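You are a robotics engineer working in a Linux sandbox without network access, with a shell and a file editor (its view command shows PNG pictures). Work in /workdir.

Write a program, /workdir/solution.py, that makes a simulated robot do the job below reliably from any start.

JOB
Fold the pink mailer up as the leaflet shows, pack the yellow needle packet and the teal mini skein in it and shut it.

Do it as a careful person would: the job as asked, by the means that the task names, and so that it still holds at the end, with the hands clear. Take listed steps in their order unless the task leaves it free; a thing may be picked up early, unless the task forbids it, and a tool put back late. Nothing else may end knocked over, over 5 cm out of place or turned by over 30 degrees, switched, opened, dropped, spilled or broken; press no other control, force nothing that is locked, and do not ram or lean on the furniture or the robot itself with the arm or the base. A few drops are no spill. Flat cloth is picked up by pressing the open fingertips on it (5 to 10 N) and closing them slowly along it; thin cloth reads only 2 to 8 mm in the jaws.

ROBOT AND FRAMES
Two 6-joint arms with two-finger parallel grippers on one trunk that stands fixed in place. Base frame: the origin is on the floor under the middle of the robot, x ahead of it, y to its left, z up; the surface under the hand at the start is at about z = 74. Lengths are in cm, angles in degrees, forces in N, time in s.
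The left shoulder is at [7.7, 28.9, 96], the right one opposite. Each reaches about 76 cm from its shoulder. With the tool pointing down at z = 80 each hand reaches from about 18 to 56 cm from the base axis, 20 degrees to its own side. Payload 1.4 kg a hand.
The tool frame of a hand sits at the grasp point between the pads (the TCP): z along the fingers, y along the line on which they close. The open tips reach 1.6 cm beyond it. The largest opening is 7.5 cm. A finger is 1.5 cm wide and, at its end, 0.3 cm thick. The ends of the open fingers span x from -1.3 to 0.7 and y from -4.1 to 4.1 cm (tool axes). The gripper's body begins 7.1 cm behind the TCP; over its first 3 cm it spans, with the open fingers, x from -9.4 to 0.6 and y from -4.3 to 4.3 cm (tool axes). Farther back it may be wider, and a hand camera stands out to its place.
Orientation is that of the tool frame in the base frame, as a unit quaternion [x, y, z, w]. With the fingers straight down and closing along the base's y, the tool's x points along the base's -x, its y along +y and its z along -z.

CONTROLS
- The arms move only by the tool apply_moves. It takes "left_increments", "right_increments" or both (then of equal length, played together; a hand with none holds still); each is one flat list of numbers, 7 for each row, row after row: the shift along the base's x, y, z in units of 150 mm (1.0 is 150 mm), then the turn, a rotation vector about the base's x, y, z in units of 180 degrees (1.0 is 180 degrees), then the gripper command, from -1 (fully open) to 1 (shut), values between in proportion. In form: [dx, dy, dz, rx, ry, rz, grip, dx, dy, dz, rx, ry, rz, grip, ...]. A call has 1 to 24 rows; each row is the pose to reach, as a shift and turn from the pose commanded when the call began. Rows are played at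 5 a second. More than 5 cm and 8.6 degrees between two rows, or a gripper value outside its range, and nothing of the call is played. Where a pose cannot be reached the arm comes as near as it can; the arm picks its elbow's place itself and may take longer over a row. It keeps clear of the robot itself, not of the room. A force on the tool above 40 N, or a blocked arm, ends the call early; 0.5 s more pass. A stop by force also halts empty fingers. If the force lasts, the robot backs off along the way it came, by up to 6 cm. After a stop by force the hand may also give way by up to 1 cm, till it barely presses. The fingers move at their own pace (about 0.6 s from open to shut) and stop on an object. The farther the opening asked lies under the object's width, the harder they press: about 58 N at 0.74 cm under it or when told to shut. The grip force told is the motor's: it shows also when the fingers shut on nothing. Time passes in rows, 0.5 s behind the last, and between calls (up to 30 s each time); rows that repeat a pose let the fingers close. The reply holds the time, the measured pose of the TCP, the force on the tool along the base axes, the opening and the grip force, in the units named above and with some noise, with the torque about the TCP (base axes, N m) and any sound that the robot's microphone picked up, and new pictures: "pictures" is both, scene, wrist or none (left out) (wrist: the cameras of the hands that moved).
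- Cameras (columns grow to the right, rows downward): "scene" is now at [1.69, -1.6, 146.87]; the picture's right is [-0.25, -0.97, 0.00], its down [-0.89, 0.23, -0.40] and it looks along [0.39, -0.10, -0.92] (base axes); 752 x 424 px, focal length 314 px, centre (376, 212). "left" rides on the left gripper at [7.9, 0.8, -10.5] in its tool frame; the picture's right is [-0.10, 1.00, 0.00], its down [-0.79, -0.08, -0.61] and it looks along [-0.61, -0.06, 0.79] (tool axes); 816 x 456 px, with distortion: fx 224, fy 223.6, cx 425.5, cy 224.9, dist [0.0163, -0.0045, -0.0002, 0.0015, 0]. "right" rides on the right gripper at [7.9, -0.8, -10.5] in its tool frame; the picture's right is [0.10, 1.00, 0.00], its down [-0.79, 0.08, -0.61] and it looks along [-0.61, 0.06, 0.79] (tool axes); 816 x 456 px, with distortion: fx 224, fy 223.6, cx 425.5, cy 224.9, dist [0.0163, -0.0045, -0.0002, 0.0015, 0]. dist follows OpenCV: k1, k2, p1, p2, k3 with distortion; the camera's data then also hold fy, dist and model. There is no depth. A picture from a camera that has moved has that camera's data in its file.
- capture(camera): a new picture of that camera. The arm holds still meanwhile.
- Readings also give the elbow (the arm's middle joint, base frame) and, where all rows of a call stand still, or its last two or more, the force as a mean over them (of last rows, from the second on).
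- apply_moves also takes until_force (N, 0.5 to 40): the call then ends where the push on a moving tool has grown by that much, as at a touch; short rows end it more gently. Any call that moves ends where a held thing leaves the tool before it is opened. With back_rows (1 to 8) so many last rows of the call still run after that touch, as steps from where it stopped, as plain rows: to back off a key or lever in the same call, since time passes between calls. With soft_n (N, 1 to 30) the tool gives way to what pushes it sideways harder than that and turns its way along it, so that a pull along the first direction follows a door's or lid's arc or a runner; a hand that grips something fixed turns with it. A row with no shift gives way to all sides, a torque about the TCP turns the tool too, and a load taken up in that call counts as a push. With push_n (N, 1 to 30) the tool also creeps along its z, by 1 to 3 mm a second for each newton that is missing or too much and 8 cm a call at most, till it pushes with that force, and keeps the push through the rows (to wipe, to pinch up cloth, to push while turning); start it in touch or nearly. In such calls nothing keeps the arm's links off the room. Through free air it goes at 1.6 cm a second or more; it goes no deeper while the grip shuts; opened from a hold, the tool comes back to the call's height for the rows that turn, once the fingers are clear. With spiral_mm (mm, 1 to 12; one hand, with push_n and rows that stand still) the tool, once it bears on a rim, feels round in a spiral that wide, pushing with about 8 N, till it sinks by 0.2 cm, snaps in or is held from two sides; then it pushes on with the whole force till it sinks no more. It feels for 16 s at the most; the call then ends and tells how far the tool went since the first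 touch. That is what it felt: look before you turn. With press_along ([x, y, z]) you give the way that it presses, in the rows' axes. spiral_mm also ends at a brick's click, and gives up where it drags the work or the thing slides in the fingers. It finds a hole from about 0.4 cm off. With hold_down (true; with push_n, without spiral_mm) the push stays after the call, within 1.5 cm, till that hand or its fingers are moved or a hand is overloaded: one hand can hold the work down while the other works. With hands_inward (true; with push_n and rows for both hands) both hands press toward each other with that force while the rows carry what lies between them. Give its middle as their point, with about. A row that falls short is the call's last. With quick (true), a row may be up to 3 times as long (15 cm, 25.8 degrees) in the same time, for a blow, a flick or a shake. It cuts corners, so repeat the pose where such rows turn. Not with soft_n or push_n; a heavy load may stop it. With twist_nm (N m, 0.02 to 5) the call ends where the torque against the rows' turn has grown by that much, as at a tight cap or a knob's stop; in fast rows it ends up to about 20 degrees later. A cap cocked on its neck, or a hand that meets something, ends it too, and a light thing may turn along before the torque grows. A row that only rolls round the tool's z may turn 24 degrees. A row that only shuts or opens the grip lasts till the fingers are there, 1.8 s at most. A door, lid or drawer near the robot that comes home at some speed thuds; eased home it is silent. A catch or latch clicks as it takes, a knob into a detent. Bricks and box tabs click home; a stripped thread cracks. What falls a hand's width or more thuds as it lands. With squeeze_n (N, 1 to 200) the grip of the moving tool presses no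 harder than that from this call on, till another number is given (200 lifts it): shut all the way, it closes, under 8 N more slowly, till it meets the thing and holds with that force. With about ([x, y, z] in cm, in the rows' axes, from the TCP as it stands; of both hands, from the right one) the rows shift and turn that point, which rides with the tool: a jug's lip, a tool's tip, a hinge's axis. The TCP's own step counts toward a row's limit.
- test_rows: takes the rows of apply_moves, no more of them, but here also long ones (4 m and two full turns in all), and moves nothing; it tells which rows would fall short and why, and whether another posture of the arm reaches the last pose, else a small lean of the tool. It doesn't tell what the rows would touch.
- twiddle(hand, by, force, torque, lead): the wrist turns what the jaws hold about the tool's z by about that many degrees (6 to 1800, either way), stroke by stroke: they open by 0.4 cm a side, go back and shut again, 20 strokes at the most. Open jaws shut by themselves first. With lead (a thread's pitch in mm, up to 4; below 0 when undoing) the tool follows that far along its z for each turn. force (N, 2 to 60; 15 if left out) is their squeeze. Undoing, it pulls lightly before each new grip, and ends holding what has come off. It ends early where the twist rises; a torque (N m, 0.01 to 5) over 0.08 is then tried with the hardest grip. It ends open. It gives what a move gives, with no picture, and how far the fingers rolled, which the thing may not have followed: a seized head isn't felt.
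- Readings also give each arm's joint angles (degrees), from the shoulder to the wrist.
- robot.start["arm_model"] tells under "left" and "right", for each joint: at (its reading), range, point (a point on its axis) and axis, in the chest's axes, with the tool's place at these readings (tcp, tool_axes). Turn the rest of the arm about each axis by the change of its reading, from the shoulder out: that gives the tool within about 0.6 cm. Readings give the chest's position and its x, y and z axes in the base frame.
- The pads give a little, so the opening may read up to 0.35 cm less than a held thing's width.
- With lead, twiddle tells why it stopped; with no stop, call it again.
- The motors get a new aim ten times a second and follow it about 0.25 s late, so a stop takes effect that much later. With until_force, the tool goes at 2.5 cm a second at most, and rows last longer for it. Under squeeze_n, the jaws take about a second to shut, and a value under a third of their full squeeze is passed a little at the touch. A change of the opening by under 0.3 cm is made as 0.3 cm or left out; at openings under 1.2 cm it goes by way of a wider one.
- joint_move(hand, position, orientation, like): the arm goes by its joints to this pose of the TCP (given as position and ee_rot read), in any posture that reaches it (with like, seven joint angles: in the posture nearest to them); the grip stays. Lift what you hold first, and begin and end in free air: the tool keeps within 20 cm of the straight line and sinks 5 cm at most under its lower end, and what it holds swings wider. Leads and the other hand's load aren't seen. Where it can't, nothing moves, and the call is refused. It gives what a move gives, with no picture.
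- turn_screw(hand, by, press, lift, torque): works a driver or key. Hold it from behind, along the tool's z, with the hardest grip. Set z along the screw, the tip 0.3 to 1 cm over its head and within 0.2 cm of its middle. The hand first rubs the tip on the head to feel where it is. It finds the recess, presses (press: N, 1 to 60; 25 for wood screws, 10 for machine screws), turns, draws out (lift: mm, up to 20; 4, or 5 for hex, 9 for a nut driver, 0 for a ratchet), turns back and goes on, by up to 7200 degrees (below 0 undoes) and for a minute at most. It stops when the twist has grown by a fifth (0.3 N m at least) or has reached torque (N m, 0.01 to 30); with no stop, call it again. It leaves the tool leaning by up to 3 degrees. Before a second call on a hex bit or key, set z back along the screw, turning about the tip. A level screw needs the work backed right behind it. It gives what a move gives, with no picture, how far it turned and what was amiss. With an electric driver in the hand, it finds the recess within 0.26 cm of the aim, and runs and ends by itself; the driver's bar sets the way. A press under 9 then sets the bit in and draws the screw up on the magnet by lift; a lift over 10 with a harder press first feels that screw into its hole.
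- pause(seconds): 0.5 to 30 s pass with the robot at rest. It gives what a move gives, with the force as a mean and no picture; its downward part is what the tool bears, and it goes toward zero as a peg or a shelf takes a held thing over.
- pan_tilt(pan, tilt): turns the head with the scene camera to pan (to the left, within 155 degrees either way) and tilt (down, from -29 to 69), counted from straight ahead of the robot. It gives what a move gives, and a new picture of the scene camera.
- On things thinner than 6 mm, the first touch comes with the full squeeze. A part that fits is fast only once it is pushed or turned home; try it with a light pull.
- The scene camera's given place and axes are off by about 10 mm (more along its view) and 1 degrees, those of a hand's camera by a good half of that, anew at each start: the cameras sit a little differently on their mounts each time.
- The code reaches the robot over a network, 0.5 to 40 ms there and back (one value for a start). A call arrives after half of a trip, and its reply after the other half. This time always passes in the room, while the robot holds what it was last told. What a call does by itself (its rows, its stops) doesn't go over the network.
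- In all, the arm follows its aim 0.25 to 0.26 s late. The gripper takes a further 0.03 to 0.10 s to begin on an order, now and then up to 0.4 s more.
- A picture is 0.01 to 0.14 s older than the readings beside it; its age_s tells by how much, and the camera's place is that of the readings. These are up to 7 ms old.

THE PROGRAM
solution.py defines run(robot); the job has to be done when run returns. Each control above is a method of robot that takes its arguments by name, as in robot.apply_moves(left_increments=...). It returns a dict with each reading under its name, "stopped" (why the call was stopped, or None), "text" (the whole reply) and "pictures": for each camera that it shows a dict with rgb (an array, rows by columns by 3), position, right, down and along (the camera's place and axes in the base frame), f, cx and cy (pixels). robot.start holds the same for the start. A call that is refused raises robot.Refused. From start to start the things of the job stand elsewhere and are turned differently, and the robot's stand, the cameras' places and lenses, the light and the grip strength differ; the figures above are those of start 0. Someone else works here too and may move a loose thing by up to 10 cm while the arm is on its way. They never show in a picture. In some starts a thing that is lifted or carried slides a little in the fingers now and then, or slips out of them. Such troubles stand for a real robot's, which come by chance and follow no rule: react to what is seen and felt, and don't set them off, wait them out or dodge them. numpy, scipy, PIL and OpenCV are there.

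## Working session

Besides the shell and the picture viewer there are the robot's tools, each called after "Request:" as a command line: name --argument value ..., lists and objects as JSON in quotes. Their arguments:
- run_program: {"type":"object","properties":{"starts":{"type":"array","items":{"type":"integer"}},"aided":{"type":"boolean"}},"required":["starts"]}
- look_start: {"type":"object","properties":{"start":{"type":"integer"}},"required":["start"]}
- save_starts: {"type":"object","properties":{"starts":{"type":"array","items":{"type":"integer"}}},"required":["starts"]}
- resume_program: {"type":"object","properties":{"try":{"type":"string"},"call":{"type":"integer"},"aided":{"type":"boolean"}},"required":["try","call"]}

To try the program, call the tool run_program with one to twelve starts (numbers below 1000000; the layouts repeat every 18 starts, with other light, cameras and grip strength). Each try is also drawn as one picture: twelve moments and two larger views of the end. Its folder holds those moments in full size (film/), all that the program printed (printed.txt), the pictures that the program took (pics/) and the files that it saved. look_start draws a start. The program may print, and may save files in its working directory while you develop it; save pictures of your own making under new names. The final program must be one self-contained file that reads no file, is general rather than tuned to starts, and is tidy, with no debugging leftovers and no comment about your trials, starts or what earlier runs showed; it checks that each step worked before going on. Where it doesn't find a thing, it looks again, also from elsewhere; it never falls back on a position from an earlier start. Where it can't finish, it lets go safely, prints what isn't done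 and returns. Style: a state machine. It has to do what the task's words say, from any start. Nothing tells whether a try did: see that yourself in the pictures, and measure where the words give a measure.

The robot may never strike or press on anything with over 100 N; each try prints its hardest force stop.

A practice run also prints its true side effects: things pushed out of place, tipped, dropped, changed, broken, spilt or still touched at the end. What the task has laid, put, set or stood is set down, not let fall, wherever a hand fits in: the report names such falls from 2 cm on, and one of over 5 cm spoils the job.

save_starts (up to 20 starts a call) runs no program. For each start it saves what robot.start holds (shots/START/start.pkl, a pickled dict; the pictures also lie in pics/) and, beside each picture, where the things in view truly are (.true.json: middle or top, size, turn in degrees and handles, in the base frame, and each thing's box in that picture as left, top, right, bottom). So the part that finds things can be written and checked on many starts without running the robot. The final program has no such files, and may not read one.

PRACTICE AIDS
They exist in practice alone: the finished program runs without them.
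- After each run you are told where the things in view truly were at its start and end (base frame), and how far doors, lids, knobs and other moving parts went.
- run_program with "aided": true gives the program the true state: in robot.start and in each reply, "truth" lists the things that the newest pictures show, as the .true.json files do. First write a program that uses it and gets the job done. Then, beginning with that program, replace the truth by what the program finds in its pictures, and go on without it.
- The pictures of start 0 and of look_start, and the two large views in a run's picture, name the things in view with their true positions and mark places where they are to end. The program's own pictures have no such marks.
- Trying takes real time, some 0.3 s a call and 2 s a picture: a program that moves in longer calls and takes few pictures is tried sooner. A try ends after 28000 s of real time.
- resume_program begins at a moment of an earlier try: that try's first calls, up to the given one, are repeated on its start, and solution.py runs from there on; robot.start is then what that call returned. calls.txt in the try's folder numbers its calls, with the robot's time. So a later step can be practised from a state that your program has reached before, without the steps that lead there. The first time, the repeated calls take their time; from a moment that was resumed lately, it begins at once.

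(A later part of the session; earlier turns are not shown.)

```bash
        self.move(step=1, right=at(85))
        self.move(step=1, right=[at(angle, force=2) for angle in (100, 120, 135, 143)])
        self.wait(15)
        self.move(step=1, right=[at(angle) for angle in (120, 100, 82)])
        self.move(right=[at(82, width=4), at(82, width=4, out=8), self.on('right', (24, 2, 13), attitude(-30, 25, 5))])

    def raise_front(self):
        """Slides a finger under the front wall's edge and overfolds the wall."""
        self.foresee({'front': 84}, {'front': 45}, {'front': 9})
        now = self.belief.angle('front')

        def at(angle, force, gap=0):
            ahead, inward = np.interp(angle, (10, 50), (38, 45)), np.interp(angle, (20, 110), (8, 38))
            depth, width = np.interp(angle, (50, 100), (.7, 1.1)), np.interp(angle, (60, 130), (2.2, 1.3))
            (c, s), (along, up) = cos_sin(angle), cos_sin(max(angle, 90 - ahead))
            normal = np.array([0, up, along])
            point = [6, -5.9 - 6.26 * c + depth * along - gap, .15 + 6.26 * s - depth * up] - .3 * normal
            point[2] = max(point[2], floor)
            return self.on('right', point, attitude(90, inward, ahead), width, force * normal, fingertip(1, width))

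        def holder(push):
            return self.on('left', (-3, 2, .2), attitude(90, 35, 2), 0, (0, -push, -10))

        floor, start = .7, max(now, 9)
        if now < 14:
            self.move(right=self.on('right', (10, -8, 10), attitude(60, 20), 7.5))
            self.pinch_up('right', (6, -5.9), (0, -1), 6.26, attitude(90, 25, 6), -1, 28, 19, 25, .75)
        self.move(right=at(9, 0, 1).moved((0, 0, 3 + start / 10), 2.2))
        self.hold_base('left', -3, 2)
        floor = self.feel_table('right', at(9, 0, 1), fingertip(1, 2.2))
        self.move(step=.7, right=at(9, 0, 1))
        self.move(step=.5, right=at(9, 3), left=holder(1))
        self.move(step=.8, right=[at(angle, 5.5) for angle in (13, 20, *range(30, 141, 10))], left=holder(2))
        self.wait(15)
        self.move(step=1, right=[at(angle, 0) for angle in range(140, 59, -20)], left=holder(0))
        self.move(right=self.arms['right'].aim.moved((-1, 0, 3)))

    # ------------------------------------------------------------ ears and side walls

    def fold_ears(self, side):
        """Pushes the two ears of one side round from behind, well past the right angle."""
        ears = {1: side + ' back ear', -1: side + ' front ear'}
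        self.foresee(*({ears[1]: back, ears[-1]: front} for back, front in ((85, 85), (85, 0), (0, 85))))

        def at(end, angle, force=0, shift=(0, 0, 0)):
            c, s = cos_sin(angle)
            ahead = np.interp(angle, (0, 140), (0, 25) if end > 0 else (22, -8))
            inward = np.interp(angle, (0, 60), (40, 30)) if end > 0 else 30
            point = np.add([9 + 4.3 * c + .5 * s, end * (6.3 - 4.3 * s + .5 * c), 2.6], shift)
            return self.on(side, point, attitude(-75, inward, ahead), 0, (-force * s, -force * c * end, 0))

        self.hold_base(OTHER[side], 2, 0)
        for end, ear in ears.items():
            if self.belief.angle(ear) > 60:
                continue
            if end > 0:
                self.move(**{side: [at(end, -26, shift=(8, -4, 7)), at(end, -26, shift=(5, 0, 1))]})
            else:
                self.move(**{side: at(end, -16, shift=(0, 0, 6))})
            self.move(step=1.5, **{side: at(end, -26 if end > 0 else -16)})
            self.move(step=.8, **{side: [at(end, angle, 2) for angle in (15, 30, 45, 60, 75, 90, 110, 125, 143)]})
            self.wait(10)
            self.move(step=1.2, **{side: [at(end, angle) for angle in (120, 100, 80, 55)]})
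            self.move(**{side: at(end, 55, shift=(2, 0, 6))})

    def square_up(self):
        """Pulls back and front wall upright by two ears, so that the side walls will roll over the ears."""
        self.foresee({'back': 84, 'front': 84})
        grips = {side: (end, self.belief.angle(wall), self.belief.angle(f'{side} {wall} ear'))
                 for side, end, wall in (('left', 1, 'back'), ('right', -1, 'front'))}

        def at(side, width, upright, out=0, force=0):
            end, wall, ear = grips[side]
            tilt, ear = turn(0, 0 if upright else end * (wall - 90)), 90 if upright else ear
            R, (c, s) = tilt @ turn(2, end * (90 - ear)) @ attitude(0, 0, 42 if end > 0 else 20), cos_sin(ear)
            point = [0, end * 5.9, .15] + tilt @ [9 + 3.4 * c, -end * 3.4 * s, 3.2] - out * R[:, 2]
            return self.on(side, point, R, width, (0, 0, -force))

        self.move(**{side: at(side, 3.5, False, 7) for side in SIGN})
        self.move(step=1.2, **{side: at(side, 3.5, False) for side in SIGN})
        self.move(squeeze=200, **{side: at(side, 0, False) for side in SIGN})
        self.move(step=.5, **{side: at(side, 0, True, force=5) for side in SIGN})
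        self.wait(5)
        self.move(**{side: [at(side, 3, True), at(side, 3, True, 7)] for side in SIGN})

    def roll_side(self, side):
        """Scoops up the side panels, rolls them over the ears and presses the tabs into their slots."""
        panels = [side + ' outer', side + ' top', side + ' inner']
        self.foresee(*(dict(zip(panels, angles)) for angles in ((90, 88, 92), (50, 40, 45), (0, 5, 5))))

        def scoop(outer, bend, gap=0., force=0., depth=.9):
            point, direction = side_wall_point((outer, bend / 2, bend / 2), 6.07)
            c, s = cos_sin(max(direction, 51))
            point += [gap - depth * c + .45 * s, -.5, -depth * s - .45 * c]
            point[2] = max(point[2], floor)
            return self.on(side, point, attitude(0, 52), 0, (-force * s, 0, force * c))

        def roll(angles, distance, inward, ahead, width, v=-.5, force=2.5):
            point, direction = side_wall_point(angles, distance)
            c, s = cos_sin(direction)
            return self.on(side, point + [.35 * s, v, -.35 * c], turn(1, inward) @ attitude(0, 0, ahead), width,
                           (-force * s, 0, force * c), fingertip(1, width))

        def palm(width, u, z, force=0):
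            return self.on(side, (u, -3.3, z), attitude(0, 0, 48), width, (0, 0, -force), PALM)

        floor = .8
        self.pinch_up(side, (16.33, -2), (1, 0), 6.07, attitude(0, 0, 28), 1, 36, press=22, behind=.5)
        self.move(**{side: scoop(0, 12, 1.2).moved((0, 0, 4), 0)})
        self.hold_base(OTHER[side], 3, 0)
        floor = self.feel_table(side, scoop(0, 12, 1.2))
        self.move(step=.5, **{side: [scoop(0, 8, 1), scoop(0, 10, 0, 1), scoop(5, 22, 0, 1.5), scoop(15, 26, 0, 1.5)]})
        self.move(step=.8, **{side: [
            scoop(25, 28, 0, 1.5, 1.1), roll((40, 14, 14), 4.8, 50, 10, 0, force=1.5),
            roll((55, 8, 20), 4.6, 48, 20, 3.5), roll((70, 8, 20), 4.3, 46, 25, 7.5),
            roll((90, 10, 22), 3.8, 45, 28, 7.5), roll((90, 22, 32), 3.4, 42, 30, 7.5),
            roll((90, 40, 38), 3.2, 36, 30, 7.5), roll((90, 58, 44), 3.2, 26, 30, 6.4),
            roll((90, 70, 56), 3.4, 12, 32, 5, 0), roll((90, 75, 76), 3.8, 0, 38, 3.4, 1.2)]})
        self.clicks = 0
        self.move(step=1, squeeze=200, **{side: palm(2.6, 8.3, 7.9)})
        self.move(step=.5, **{side: [palm(1.9, 8.65, 7.4), palm(1.9, 8.65, 6.8, 4), palm(1.9, 8.65, 6.7, 14)]})
        for pose in (palm(0, 9, 6.7, 14), palm(1.4, 9, 6.5, 16), palm(3, 9, 6.5, 16)):
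            self.move(**{side: pose})
        if self.clicks >= 2:
            self.locked.add(side)
            self.outcomes = [{'back': 88, 'front': 88}]
            for panel in (*panels, side + ' back ear', side + ' front ear'):
                self.belief.expect(panel, 90, .02)
        self.move(step=1, **{side: palm(3, 9, 7.6)})
        self.move(**{side: palm(3, 9, 14)})

    # ------------------------------------------------------------ the lid

    def lid_lean(self):
        return self.belief.angle('back') + self.belief.angle('lid') - 90

    def bend_flap(self):
        """Takes the tuck flap by its corner and creases it, leaning the lid back to make room for the hand."""
        self.foresee({'flap': 62, 'lid': -10}, {'flap': 25, 'lid': -5})

        def at(lid, flap, width=0., out=0):
            tilt = turn(0, lid + flap)
            R = tilt @ attitude(90, 55, 0)
            return self.on('right', HINGE + turn(0, lid) @ [0, 0, 11.43] + tilt @ [5, 0, 1.6] - out * R[:, 2], R, width)

        self.hold_tray('left', TRAY_X)
        lid, flap = self.lid_lean(), self.belief.angle('flap')
        self.move(right=[self.on('right', (19, 2, 20), attitude(60, 35, 0), 3.5), at(lid, flap, 3.5, 6)])
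        self.glance('right')
        self.move(step=1.5, right=at(lid, flap, 3.5))
        self.move(squeeze=200, right=at(lid, flap))
        self.move(step=1.5, right=[at(lid + part * (-35 - lid), flap + part * (115 - flap))
                                   for part in np.linspace(.1, 1, 10)])
        self.wait(3)
        self.move(step=1.5, right=[at(-15, 90), at(-5, 75), at(0, 62)])
        self.move(right=[at(0, 60, 3), at(0, 60, 3, 8), self.on('right', (19, 0, 20), attitude(60, 35, 0))])

    def bend_wing(self, side):
        """Pushes a wing round from behind, well past the right angle."""
        self.foresee({side + ' wing': 91, 'lid': -10}, {side + ' wing': 55, 'lid': -10})

        def at(angle, force=0, out=0):
            (c, s), tilt = cos_sin(angle), turn(0, self.lid_lean() - 1)
            point, R = np.array([8.2 + 4.1 * c + .3 * s, .3 * c - 4.1 * s, 4.3]), tilt @ attitude(90, 72, 0)
            width = 5.5 if angle < 100 else np.interp(angle, (100, 125), (.8, 0)) - point[1]
            return self.on(side, HINGE + tilt @ point - out * R[:, 2], R, width, (-force * s, -force * max(c, 0), 0),
                           fingertip(-1, width))

        self.hold_tray(OTHER[side], TRAY_X)
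        self.move(**{side: [self.on(side, (21, 6, 14), attitude(90, 55, 0), 5.5), at(-22, out=5)]})
        self.glance(side)
        self.move(step=1.5, **{side: at(-22)})
        self.move(step=.8, **{side: [at(angle, 3) for angle in (*range(5, 160, 10), 160)]})
        self.wait(5 + 8 * self.tries['bend_wing', side])
        self.move(step=1.5, **{side: [at(angle) for angle in (140, 120, 100, 80)]})
        self.move(**{side: at(80, out=8)})

    def shut(self):
        """Pinches flap and lid between two fingertips, swings the flap in behind the front wall, presses the lid home."""
        self.foresee({'lid': 91, 'flap': 88}, {'lid': 45, 'flap': 72}, {'lid': 15, 'flap': 70})

        def fork(lid, flap, width=None, force=3, height=0.):
            pitch = np.interp(lid, (-10, 0, 10, 20, 30, 40, 69), (-5, -18, -18, -15, -3, 10, 40))
            normal, crease = turn(0, lid)[:, 1], HINGE + turn(0, lid) @ [0, 0, 11.43]
            point = crease + turn(0, lid + flap) @ [0, CARD / 2, 4.4]
            width = width or ((crease - point) @ normal + CARD / 2) / (turn(0, pitch)[:, 1] @ normal)
            return self.on('right', point + [0, 0, height], attitude(90, 38, pitch), width, (0, 0, -force),
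                           TIP + [0, width / 2, 0])

        def press(lid, ahead, width, force):
            return self.on('right', HINGE + turn(0, lid) @ [0, CARD / 2, 7], attitude(90, 38, ahead), width,
                           (0, 0, -force), TIP - [0, width / 2, 0])

        lid, flap = self.lid_lean(), self.belief.angle('flap')
        self.move(right=[self.on('right', (14, 2, 24), attitude(70, 30, 0), 7), fork(lid, flap, 7, 0, 2.5)])
        self.glance('right')
        self.move(step=.6, right=[fork(lid, flap, 7, 0), fork(lid + 3, (flap + 98) / 2, 7, 2), fork(lid + 7, 98, 7)])
        self.move(step=.6, right=[fork(lid + 10, 102)] + [
            fork(angle, np.interp(angle, (10, 20, 40, 50), (104, 108, 118, 120)))
            for angle in (10, 20, 30, 40, 50, 58, 64, 69) if angle > lid + 14])
        self.move(step=.6, right=[press(69, 22, 5.2, 3), press(71, 8, 7.5, 4), press(78, 5, 7.5, 5), press(88, 5, 7.5, 5)])
        self.wait(12)
        self.move(step=1, right=press(90, 5, 7.5, 0).moved((0, 0, 5)))


def run(robot):
    Job(robot).run()
E
python3 - <<'E'
s=open('/workdir/lib2.py').read()
s=s.replace('''    def angle(self, panel):''','''    def unsettle(self, spread):
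        """Allows for a small change in the panels that have been bent and are not locked."""
        for k in range(self.ANGLES.start, self.ANGLES.stop):
            if self.cov[k, k] > .01:
                self.cov[k, k] += spread ** 2

    def angle(self, panel):''')
s=s.replace('''    def choose(self, views, outcomes):''','''    def aim_camera(self, view):
        """Moves the estimate, within its spread, to where the silhouette in this view fits best."""
        eye, axes = self.eye(view)
        slope = np.array([np.r_[moved - eye, 20 * np.radians(between(axes, turned))] for moved, turned in
                          (self.eye(view, self.x + step) for step in 1e-3 * np.eye(len(self.x)))]).T / 1e-3
        variance, directions = np.linalg.eigh(slope @ self.cov @ slope.T)
        units = (self.cov @ slope.T @ directions / np.sqrt(variance)).T

        def score(z):
            x = self.x + z @ units
            return view.support('card', self.polygons(x), *self.camera(view, x), self.frame(x)[0]) - z @ z

        return self.x + climb(score, np.zeros(6), np.eye(6), (1, .5, .25, .12))[1] @ units

    def choose(self, views, outcomes):''')
s=s.replace("def update(self, views, reaches=(8, 5, 3, 3)):","def update(self, views, reaches=(8, 5, 3, 3), start=None):").replace("agree = self.fit(views, reaches)","agree = self.fit(views, reaches, start)")
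open('/workdir/lib2.py','w').write(s)
s=open('/workdir/job.py').read()
s=s.replace('''            belief.aim_camera(view)
            belief.update([view], (12, 8, 5, 3, 3))''','''            belief.update([view], (12, 8, 5, 3, 3), belief.aim_camera(view))''')
a,b=s.index("        for _ in range(3):\n            place = self.items[name]"),s.index("        self.move(step=1.5, **{side: [self.item_pose(found")
s=s[:a]+'''        place = self.items.pop(name)
        self.move(**{side: self.item_pose(place, tilt, 7, 6.5)})
        view = self.view(side)
        found = find_item(name, [(view, *self.belief.camera(view))])
        if found is not None:
            self.items[name] = found.copy()
            found[2] = place[2] + wrap(2 * (found[2] - place[2])) / 2
        if found is None or np.hypot(*(found - place)[:2]) > 3 or abs(found[2] - place[2]) > 20:
            raise Trouble(f'the {name} is no longer where it was')
'''+s[b:]
open('/workdir/job.py','w').write(s)
E
cat > dev3.py <<'E'
from job import *
import pickle, time, sys, copy, traceback
np.set_printoptions(precision=1,suppress=True,linewidth=200)
def short(n): return n.replace('pink mailer ','').replace(' wall','').replace('lid wing','wing').replace('tuck ','')
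AB={n:(''.join(w[0] for w in n.split()).upper() if ' ' in n else n) for n in PANELS}
CFG=dict(fix=True,load=None,until=None)
class Done(Exception): pass
class DevJob(Job):
    def __init__(s,robot):
        super().__init__(robot); s.n=0; s.truth={}; s.log=[]; s.shots=[]; s.looks=[]; s.state=None; s.note(robot.start); s.out=open('log.txt','w'); s.rows=[]
    def note(s,r):
        for t in r.get('truth') or []: s.truth[short(t['name'])]=t
    def tang(s): return np.array([s.truth.get(n,{}).get('now',0.) for n in PANELS])
    def tpose(s): m=s.truth.get('pink mailer'); return np.array([*m['centre'][:2],m['yaw']]) if m else np.zeros(3)
    def say(s,*a): print(*a,file=s.out,flush=True)
    def command(s,side,pose):
        s.rows.append((side,pose.p,pose.R,pose.width)); return super().command(side,pose)
    def call(s,control,**a):
        r=super().call(control,**a); s.n+=1; s.note(r); f=sys._getframe(1)
        while f.f_code.co_name in('play','move','wait','view','call'): f=f.f_back
        tag=f'{f.f_code.co_name}:{f.f_lineno-f.f_code.co_firstlineno}'
        if control=='capture':
            pic=r['pictures'][a['camera']]; s.shots.append(dict(n=s.n,tag=tag,camera=a['camera'],pic={k:v for k,v in pic.items() if k!='rgb'},key=int(np.asarray(pic['rgb'])[::7,::7].sum()),reading={k:v for k,v in s.reading.items() if k.startswith(('left','right'))},tpose=s.tpose(),tang=s.tang(),x=s.belief.x.copy(),items={k:t for k,t in s.truth.items() if 'skein' in k or 'packet' in k})); return r
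        o,F=s.belief.frame(); A=s.tang(); last=s.log[-1]['ang'] if s.log else 0*A; hs=[h for h in SIGN if h+'_increments' in a]; w=[]
        for h in hs:
            P=s.pose(h); aim=s.arms[h].aim; w.append(f"{h[0].upper()}{F.T@(P.p+P.R@aim.tip-o)} e{F.T@(P.p+P.R@aim.tip-aim.p-aim.R@aim.tip)} f{(F.T@r[h+'_force']).round().astype(int)} w{r[h+'_grip_width']:.1f}")
        m=s.truth.get('pink mailer',{}); moved=not s.log or abs(s.tpose()-s.log[-1]['pose']).max()>.25 or m.get('tilt')
        extra=[l[:70] for l in r['text'].split('\n') if l and 'allow a turn' not in l and not l.startswith(('left_','right_','time_s','chest','head pan','scene'))]
        s.say(re.sub(r' +',' ',f" {s.n} {tag} {' '.join(w)} {(str(s.tpose())+(' t%d'%m['tilt'] if m.get('tilt') else '')) if moved else ''} "+' '.join(f'{AB[n]}={A[i]:.0f}' for n,i in PANEL.items() if abs(A[i]-last[i])>=1)+' '+' | '.join(extra)).replace('[ ','['))
        s.log.append(dict(n=s.n,tag=tag,state=s.state,pose=s.tpose(),ang=A,frame=(o,F),rows=s.rows,hands={h:(s.pose(h).p,s.pose(h).R,s.reading[h+'_grip_width']) for h in SIGN})); s.rows=[]
        return r
    def compare(s,kind):
        B=s.belief; e=B.x[B.POSE][[0,1,5]]-s.tpose(); e[2]=wrap(e[2]); A=s.tang(); d=B.x[B.ANGLES]-A
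        if not s.truth: s.say(' ',kind,B.x[B.POSE][[0,1,5]],' '.join(f'{AB[n]}={B.angle(n):.0f}' for n in PANELS if abs(B.angle(n))>1),s.items); return
        lim=np.array([25 if 'ear' in n or 'top' in n or 'inner' in n else 5 for n in PANELS]); bad=np.hypot(*e[:2])>1.5 or abs(e[2])>4 or np.any(abs(d)>lim)
        it=''
        for n,p in s.items.items():
            t=[t for k,t in s.truth.items() if n in k]
            if t and kind=='review':
                ei=p-[*t[0]['centre'][:2],t[0]['yaw']]; ei[2]=wrap(2*ei[2])/2
                if abs(ei/[.7,.7,8]).max()>1: it+=f' {n}{ei}'
        s.say(re.sub(r' +',' ',f"  {'BAD ' if bad else ''}{kind} err{e} "+' '.join(f'{AB[n]}={B.angle(n):.0f}/{A[i]:.0f}' for n,i in PANEL.items() if abs(d[i])>=2)+it))
        if bad and CFG['fix']:
            if np.hypot(*e[:2])>1.5 or abs(e[2])>4: B.place(*s.tpose(),.5,1)
            for n,i in PANEL.items():
                if abs(d[i])>lim[i]: B.expect(n,A[i],2)
    def record(s,kind,f):
        d=dict(kind=kind,state=s.state,x=s.belief.x.copy(),cov=s.belief.cov.copy(),outcomes=s.outcomes,first=len(s.shots),locked=set(s.locked),items=dict(s.items)); s.looks.append(d); t=time.process_time()
        try: f()
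        finally: d.update(last=len(s.shots),after=s.belief.x.copy(),cpu=time.process_time()-t,gains=s.gains)
        s.compare(kind)
    def review(s): s.record('review',super().review)
    def glance(s,side): s.record('glance',lambda:Job.glance(s,side))
    def calibrate(s): s.record('calibrate',super().calibrate); s.say('  offsets',s.belief.x[:12],'flat',s.flat_x,'near',s.near_edge)
    def step(s,state):
        if state[0]==CFG['until']: raise Done
        s.state=state; s.tries[state]-=1; s.save(); s.tries[state]+=1
        s.say(f'== {s.n}',*state,s.tpose(),' '.join(f'{AB[n]}={a:.0f}' for n,a in zip(PANELS,s.tang()) if abs(a)>=1 and not(abs(a-90)<5 and n.split()[0] in s.locked and 'wing' not in n)),f"t={s.reading['time_s']:.0f}")
        super().step(state)
    def save(s):
        d={k:v for k,v in s.__dict__.items() if k not in('robot','reading','out','log','shots','looks','rows','belief','arms')}
        pickle.dump((d,s.belief.x,s.belief.cov,{h:(a.sent,a.joints,a.lead,(a.aim.p,a.aim.R,a.aim.width,a.aim.force)) for h,a in s.arms.items()}),open(f'ck{s.n}.pkl','wb'))
    def load(s,path):
        d,s.belief.x,s.belief.cov,arms=pickle.load(open(path,'rb')); t=s.truth; s.__dict__.update(d); s.truth.update(t)
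        for h,t in arms.items(): a=s.arms[h]; a.sent,a.joints,a.lead=t[:3]; a.aim=Pose(*t[3])
def run(robot):
    global print
    g=DevJob(robot); import builtins
    def print(*a,**k):
        if 'file' in k: return builtins.print(*a,**k)
        builtins.print(*a,file=g.out,flush=True); builtins.print(*[str(x)[:90] for x in a])
    if CFG['load']: g.load(CFG['load'])
    try: g.run()
    except Done: pass
    except Exception: print('CRASH',traceback.format_exc()[-600:]); g.say(traceback.format_exc())
    g.say('== end',g.n,g.tpose(),' '.join(f'{AB[n]}={a:.0f}' for n,a in zip(PANELS,g.tang())),f"t={g.reading['time_s']:.0f} cpu={time.process_time():.0f}")
    pickle.dump(dict(log=g.log,shots=g.shots,looks=g.looks),open('data.pkl','wb'))
E
python3 - <<'E'
s=open('/workdir/job.py').read()
s=s.replace("        state = ('explore',)\n        while state:","        state = self.next_state()\n        while state:")
open('/workdir/job.py','w').write(s)
E
cat > mk.py <<'E'
# mk.py [final] [key=value ...]: builds solution.py (dev build unless "final")
import sys,re,glob
a=sys.argv[1:]; files=['lib1.py','lib2.py','lib3.py','job.py']+([] if 'final' in a else ['dev3.py']); src=''
for f in files: src+=('\n' if src else '')+re.sub(r'^from (dev\w*|lib\w*|job) import \*\n','',open(f).read().lstrip('\n'),flags=re.M)
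for kv in a:
    if '=' in kv:
        k,v=kv.split('=')
        if k=='load': r,n=v.split('/'); v=glob.glob(f'/workdir/runs/{r}_*/ck{n}.pkl')[0]
        src+=f'CFG[{k!r}]={(v if k!="fix" else v=="1")!r}\n'
open('solution.py','w').write(src); compile(src,'s','exec')
E
python3 mk.py && python3 - <<'E'
from job import *
import pickle,json,time
np.set_printoptions(precision=1,suppress=True)
for k in range(18):
    s=pickle.load(open(f'/workdir/shots/{k}/start.pkl','rb')); p=s['pictures']['scene']; v=View('scene',p,s,white_balance(p['rgb']))
    T=json.load(open(f'/workdir/shots/{k}/pics/000_scene.true.json')); T=T if isinstance(T,list) else T.get('things',T); T={t['name']:t for t in T}
    B=Belief(); t=time.time(); B.locate(v); B.choose([v],[{}]); m=T['pink mailer']; e=B.x[B.POSE][[0,1,5]]-[*m['centre'][:2],m['yaw']]
    its=[]
    for n,full in (('skein','teal mini skein'),('packet','yellow needle packet')):
        f=find_item(n,[(v,*B.camera(v))]); its.append(None if f is None else np.r_[f[:2]-T[full]['centre'][:2]-e[:2],wrap(2*(f[2]-T[full]['yaw']))/2])
    print(k,B.x[B.POSE][5].round(),e,round(B.misfit(v),3),round(time.time()-t,1),*its)
E
```

```text
0 -115.0 [ 2.1  0.1 -1. ] 0.001 0.9 [ 0.9 -0.4 27. ] [-0.6  1.6  1. ]
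1 -117.0 [-1.1 -1.   0. ] 0.002 0.8 [ 0.8 -0.5  4. ] [0.7 0.8 4. ]
2 12.0 [-1.1  1.2  1. ] 0.0 0.8 [ -0.8   0.5 -17. ] [ 0.3 -0.4  3. ]
3 -65.0 [0.7 1.1 0. ] 0.001 0.8 [-0.1  0.3 10. ] [ 0.5 -0.6  2. ]
4 -76.0 [ 0.6  1.6 -0.5] 0.001 0.8 [ 0.9  0.2 11. ] [-0.3 -0.3  3. ]
5 -79.0 [-1.3 -2.   0. ] 0.002 0.7 [ -0.6   0.  -19. ] [ 0.4 -1.2 -2. ]
6 -72.0 [-0.2  2.2  0. ] 0.006 0.7 None [-1.   0.5 -3. ]
7 -16.0 [0.6 0.6 0.5] 0.0 0.9 [-0.   0.3  5. ] [ 0.  -0.3  5. ]
8 -122.0 [ 1.4  1.1 -1. ] 0.0 0.8 [  0.7  -1.6 -10. ] [-0.3 -0.3 -2. ]
9 -106.0 [ 0.4 -0.2  0. ] 0.0 0.8 [-0.3  0.5 22. ] [ 0.1 -0.5  0. ]
10 -55.0 [ 0.  -0.1  0. ] 0.001 0.7 [ 1.1  0.2 21. ] [-0.1 -0.2 -6. ]
11 -155.0 [ 0.1 -1.2 -1. ] 0.022 0.8 [ -1.   -0.6 -39. ] [-0.4  0.5  7. ]
12 -160.0 [ 0.6 -0.4  0.5] 0.0 0.8 [-0.1 -0.1 -1. ] [ 0.4 -0.4  1. ]
13 -130.0 [-1.5  1.   0.5] 0.006 0.9 [ 0.7  0.8 18. ] [-0.2 -0.1  3. ]
14 -182.0 [   0.4    0.9 -359.5] 0.0 0.9 [ 0.4  0.4 12. ] [ 0.1 -1.1  1. ]
15 -118.0 [ 0.6 -0.6  1. ] 0.005 0.9 [  0.2   0.6 -19. ] [ 0.3 -0.1  2. ]
16 -81.0 [ 2.  -0.4  1. ] 0.004 0.9 [-0.2  0.8 26. ] [ 0.7 -0.4  0. ]
17 -133.0 [-1.   0.3  1. ] 0.001 0.9 [-0.4  0.4  1. ] [ 0.4 -0.2 -5. ]
```

```bash
cd /workdir && ls && wc -l lib1.py lib2.py lib3.py job.py dev3.py mk.py
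```

```text
V.pkl
__pycache__
crop.py
d.sh
dev.py
dev2.py
dev3.py
dry.py
exp
film.pkl
fit1.pkl
geo.py
hand.py
job.py
lib1.py
lib2.py
lib3.py
mk.py
mont.py
old
opt.py
pics
pr.sh
runs
shots
show.py
solution.py
start0
tab.py
top.py
v
x.sh
  184 lib1.py
  391 lib2.py
  186 lib3.py
  667 job.py
   77 dev3.py
   10 mk.py
 1515 total
```

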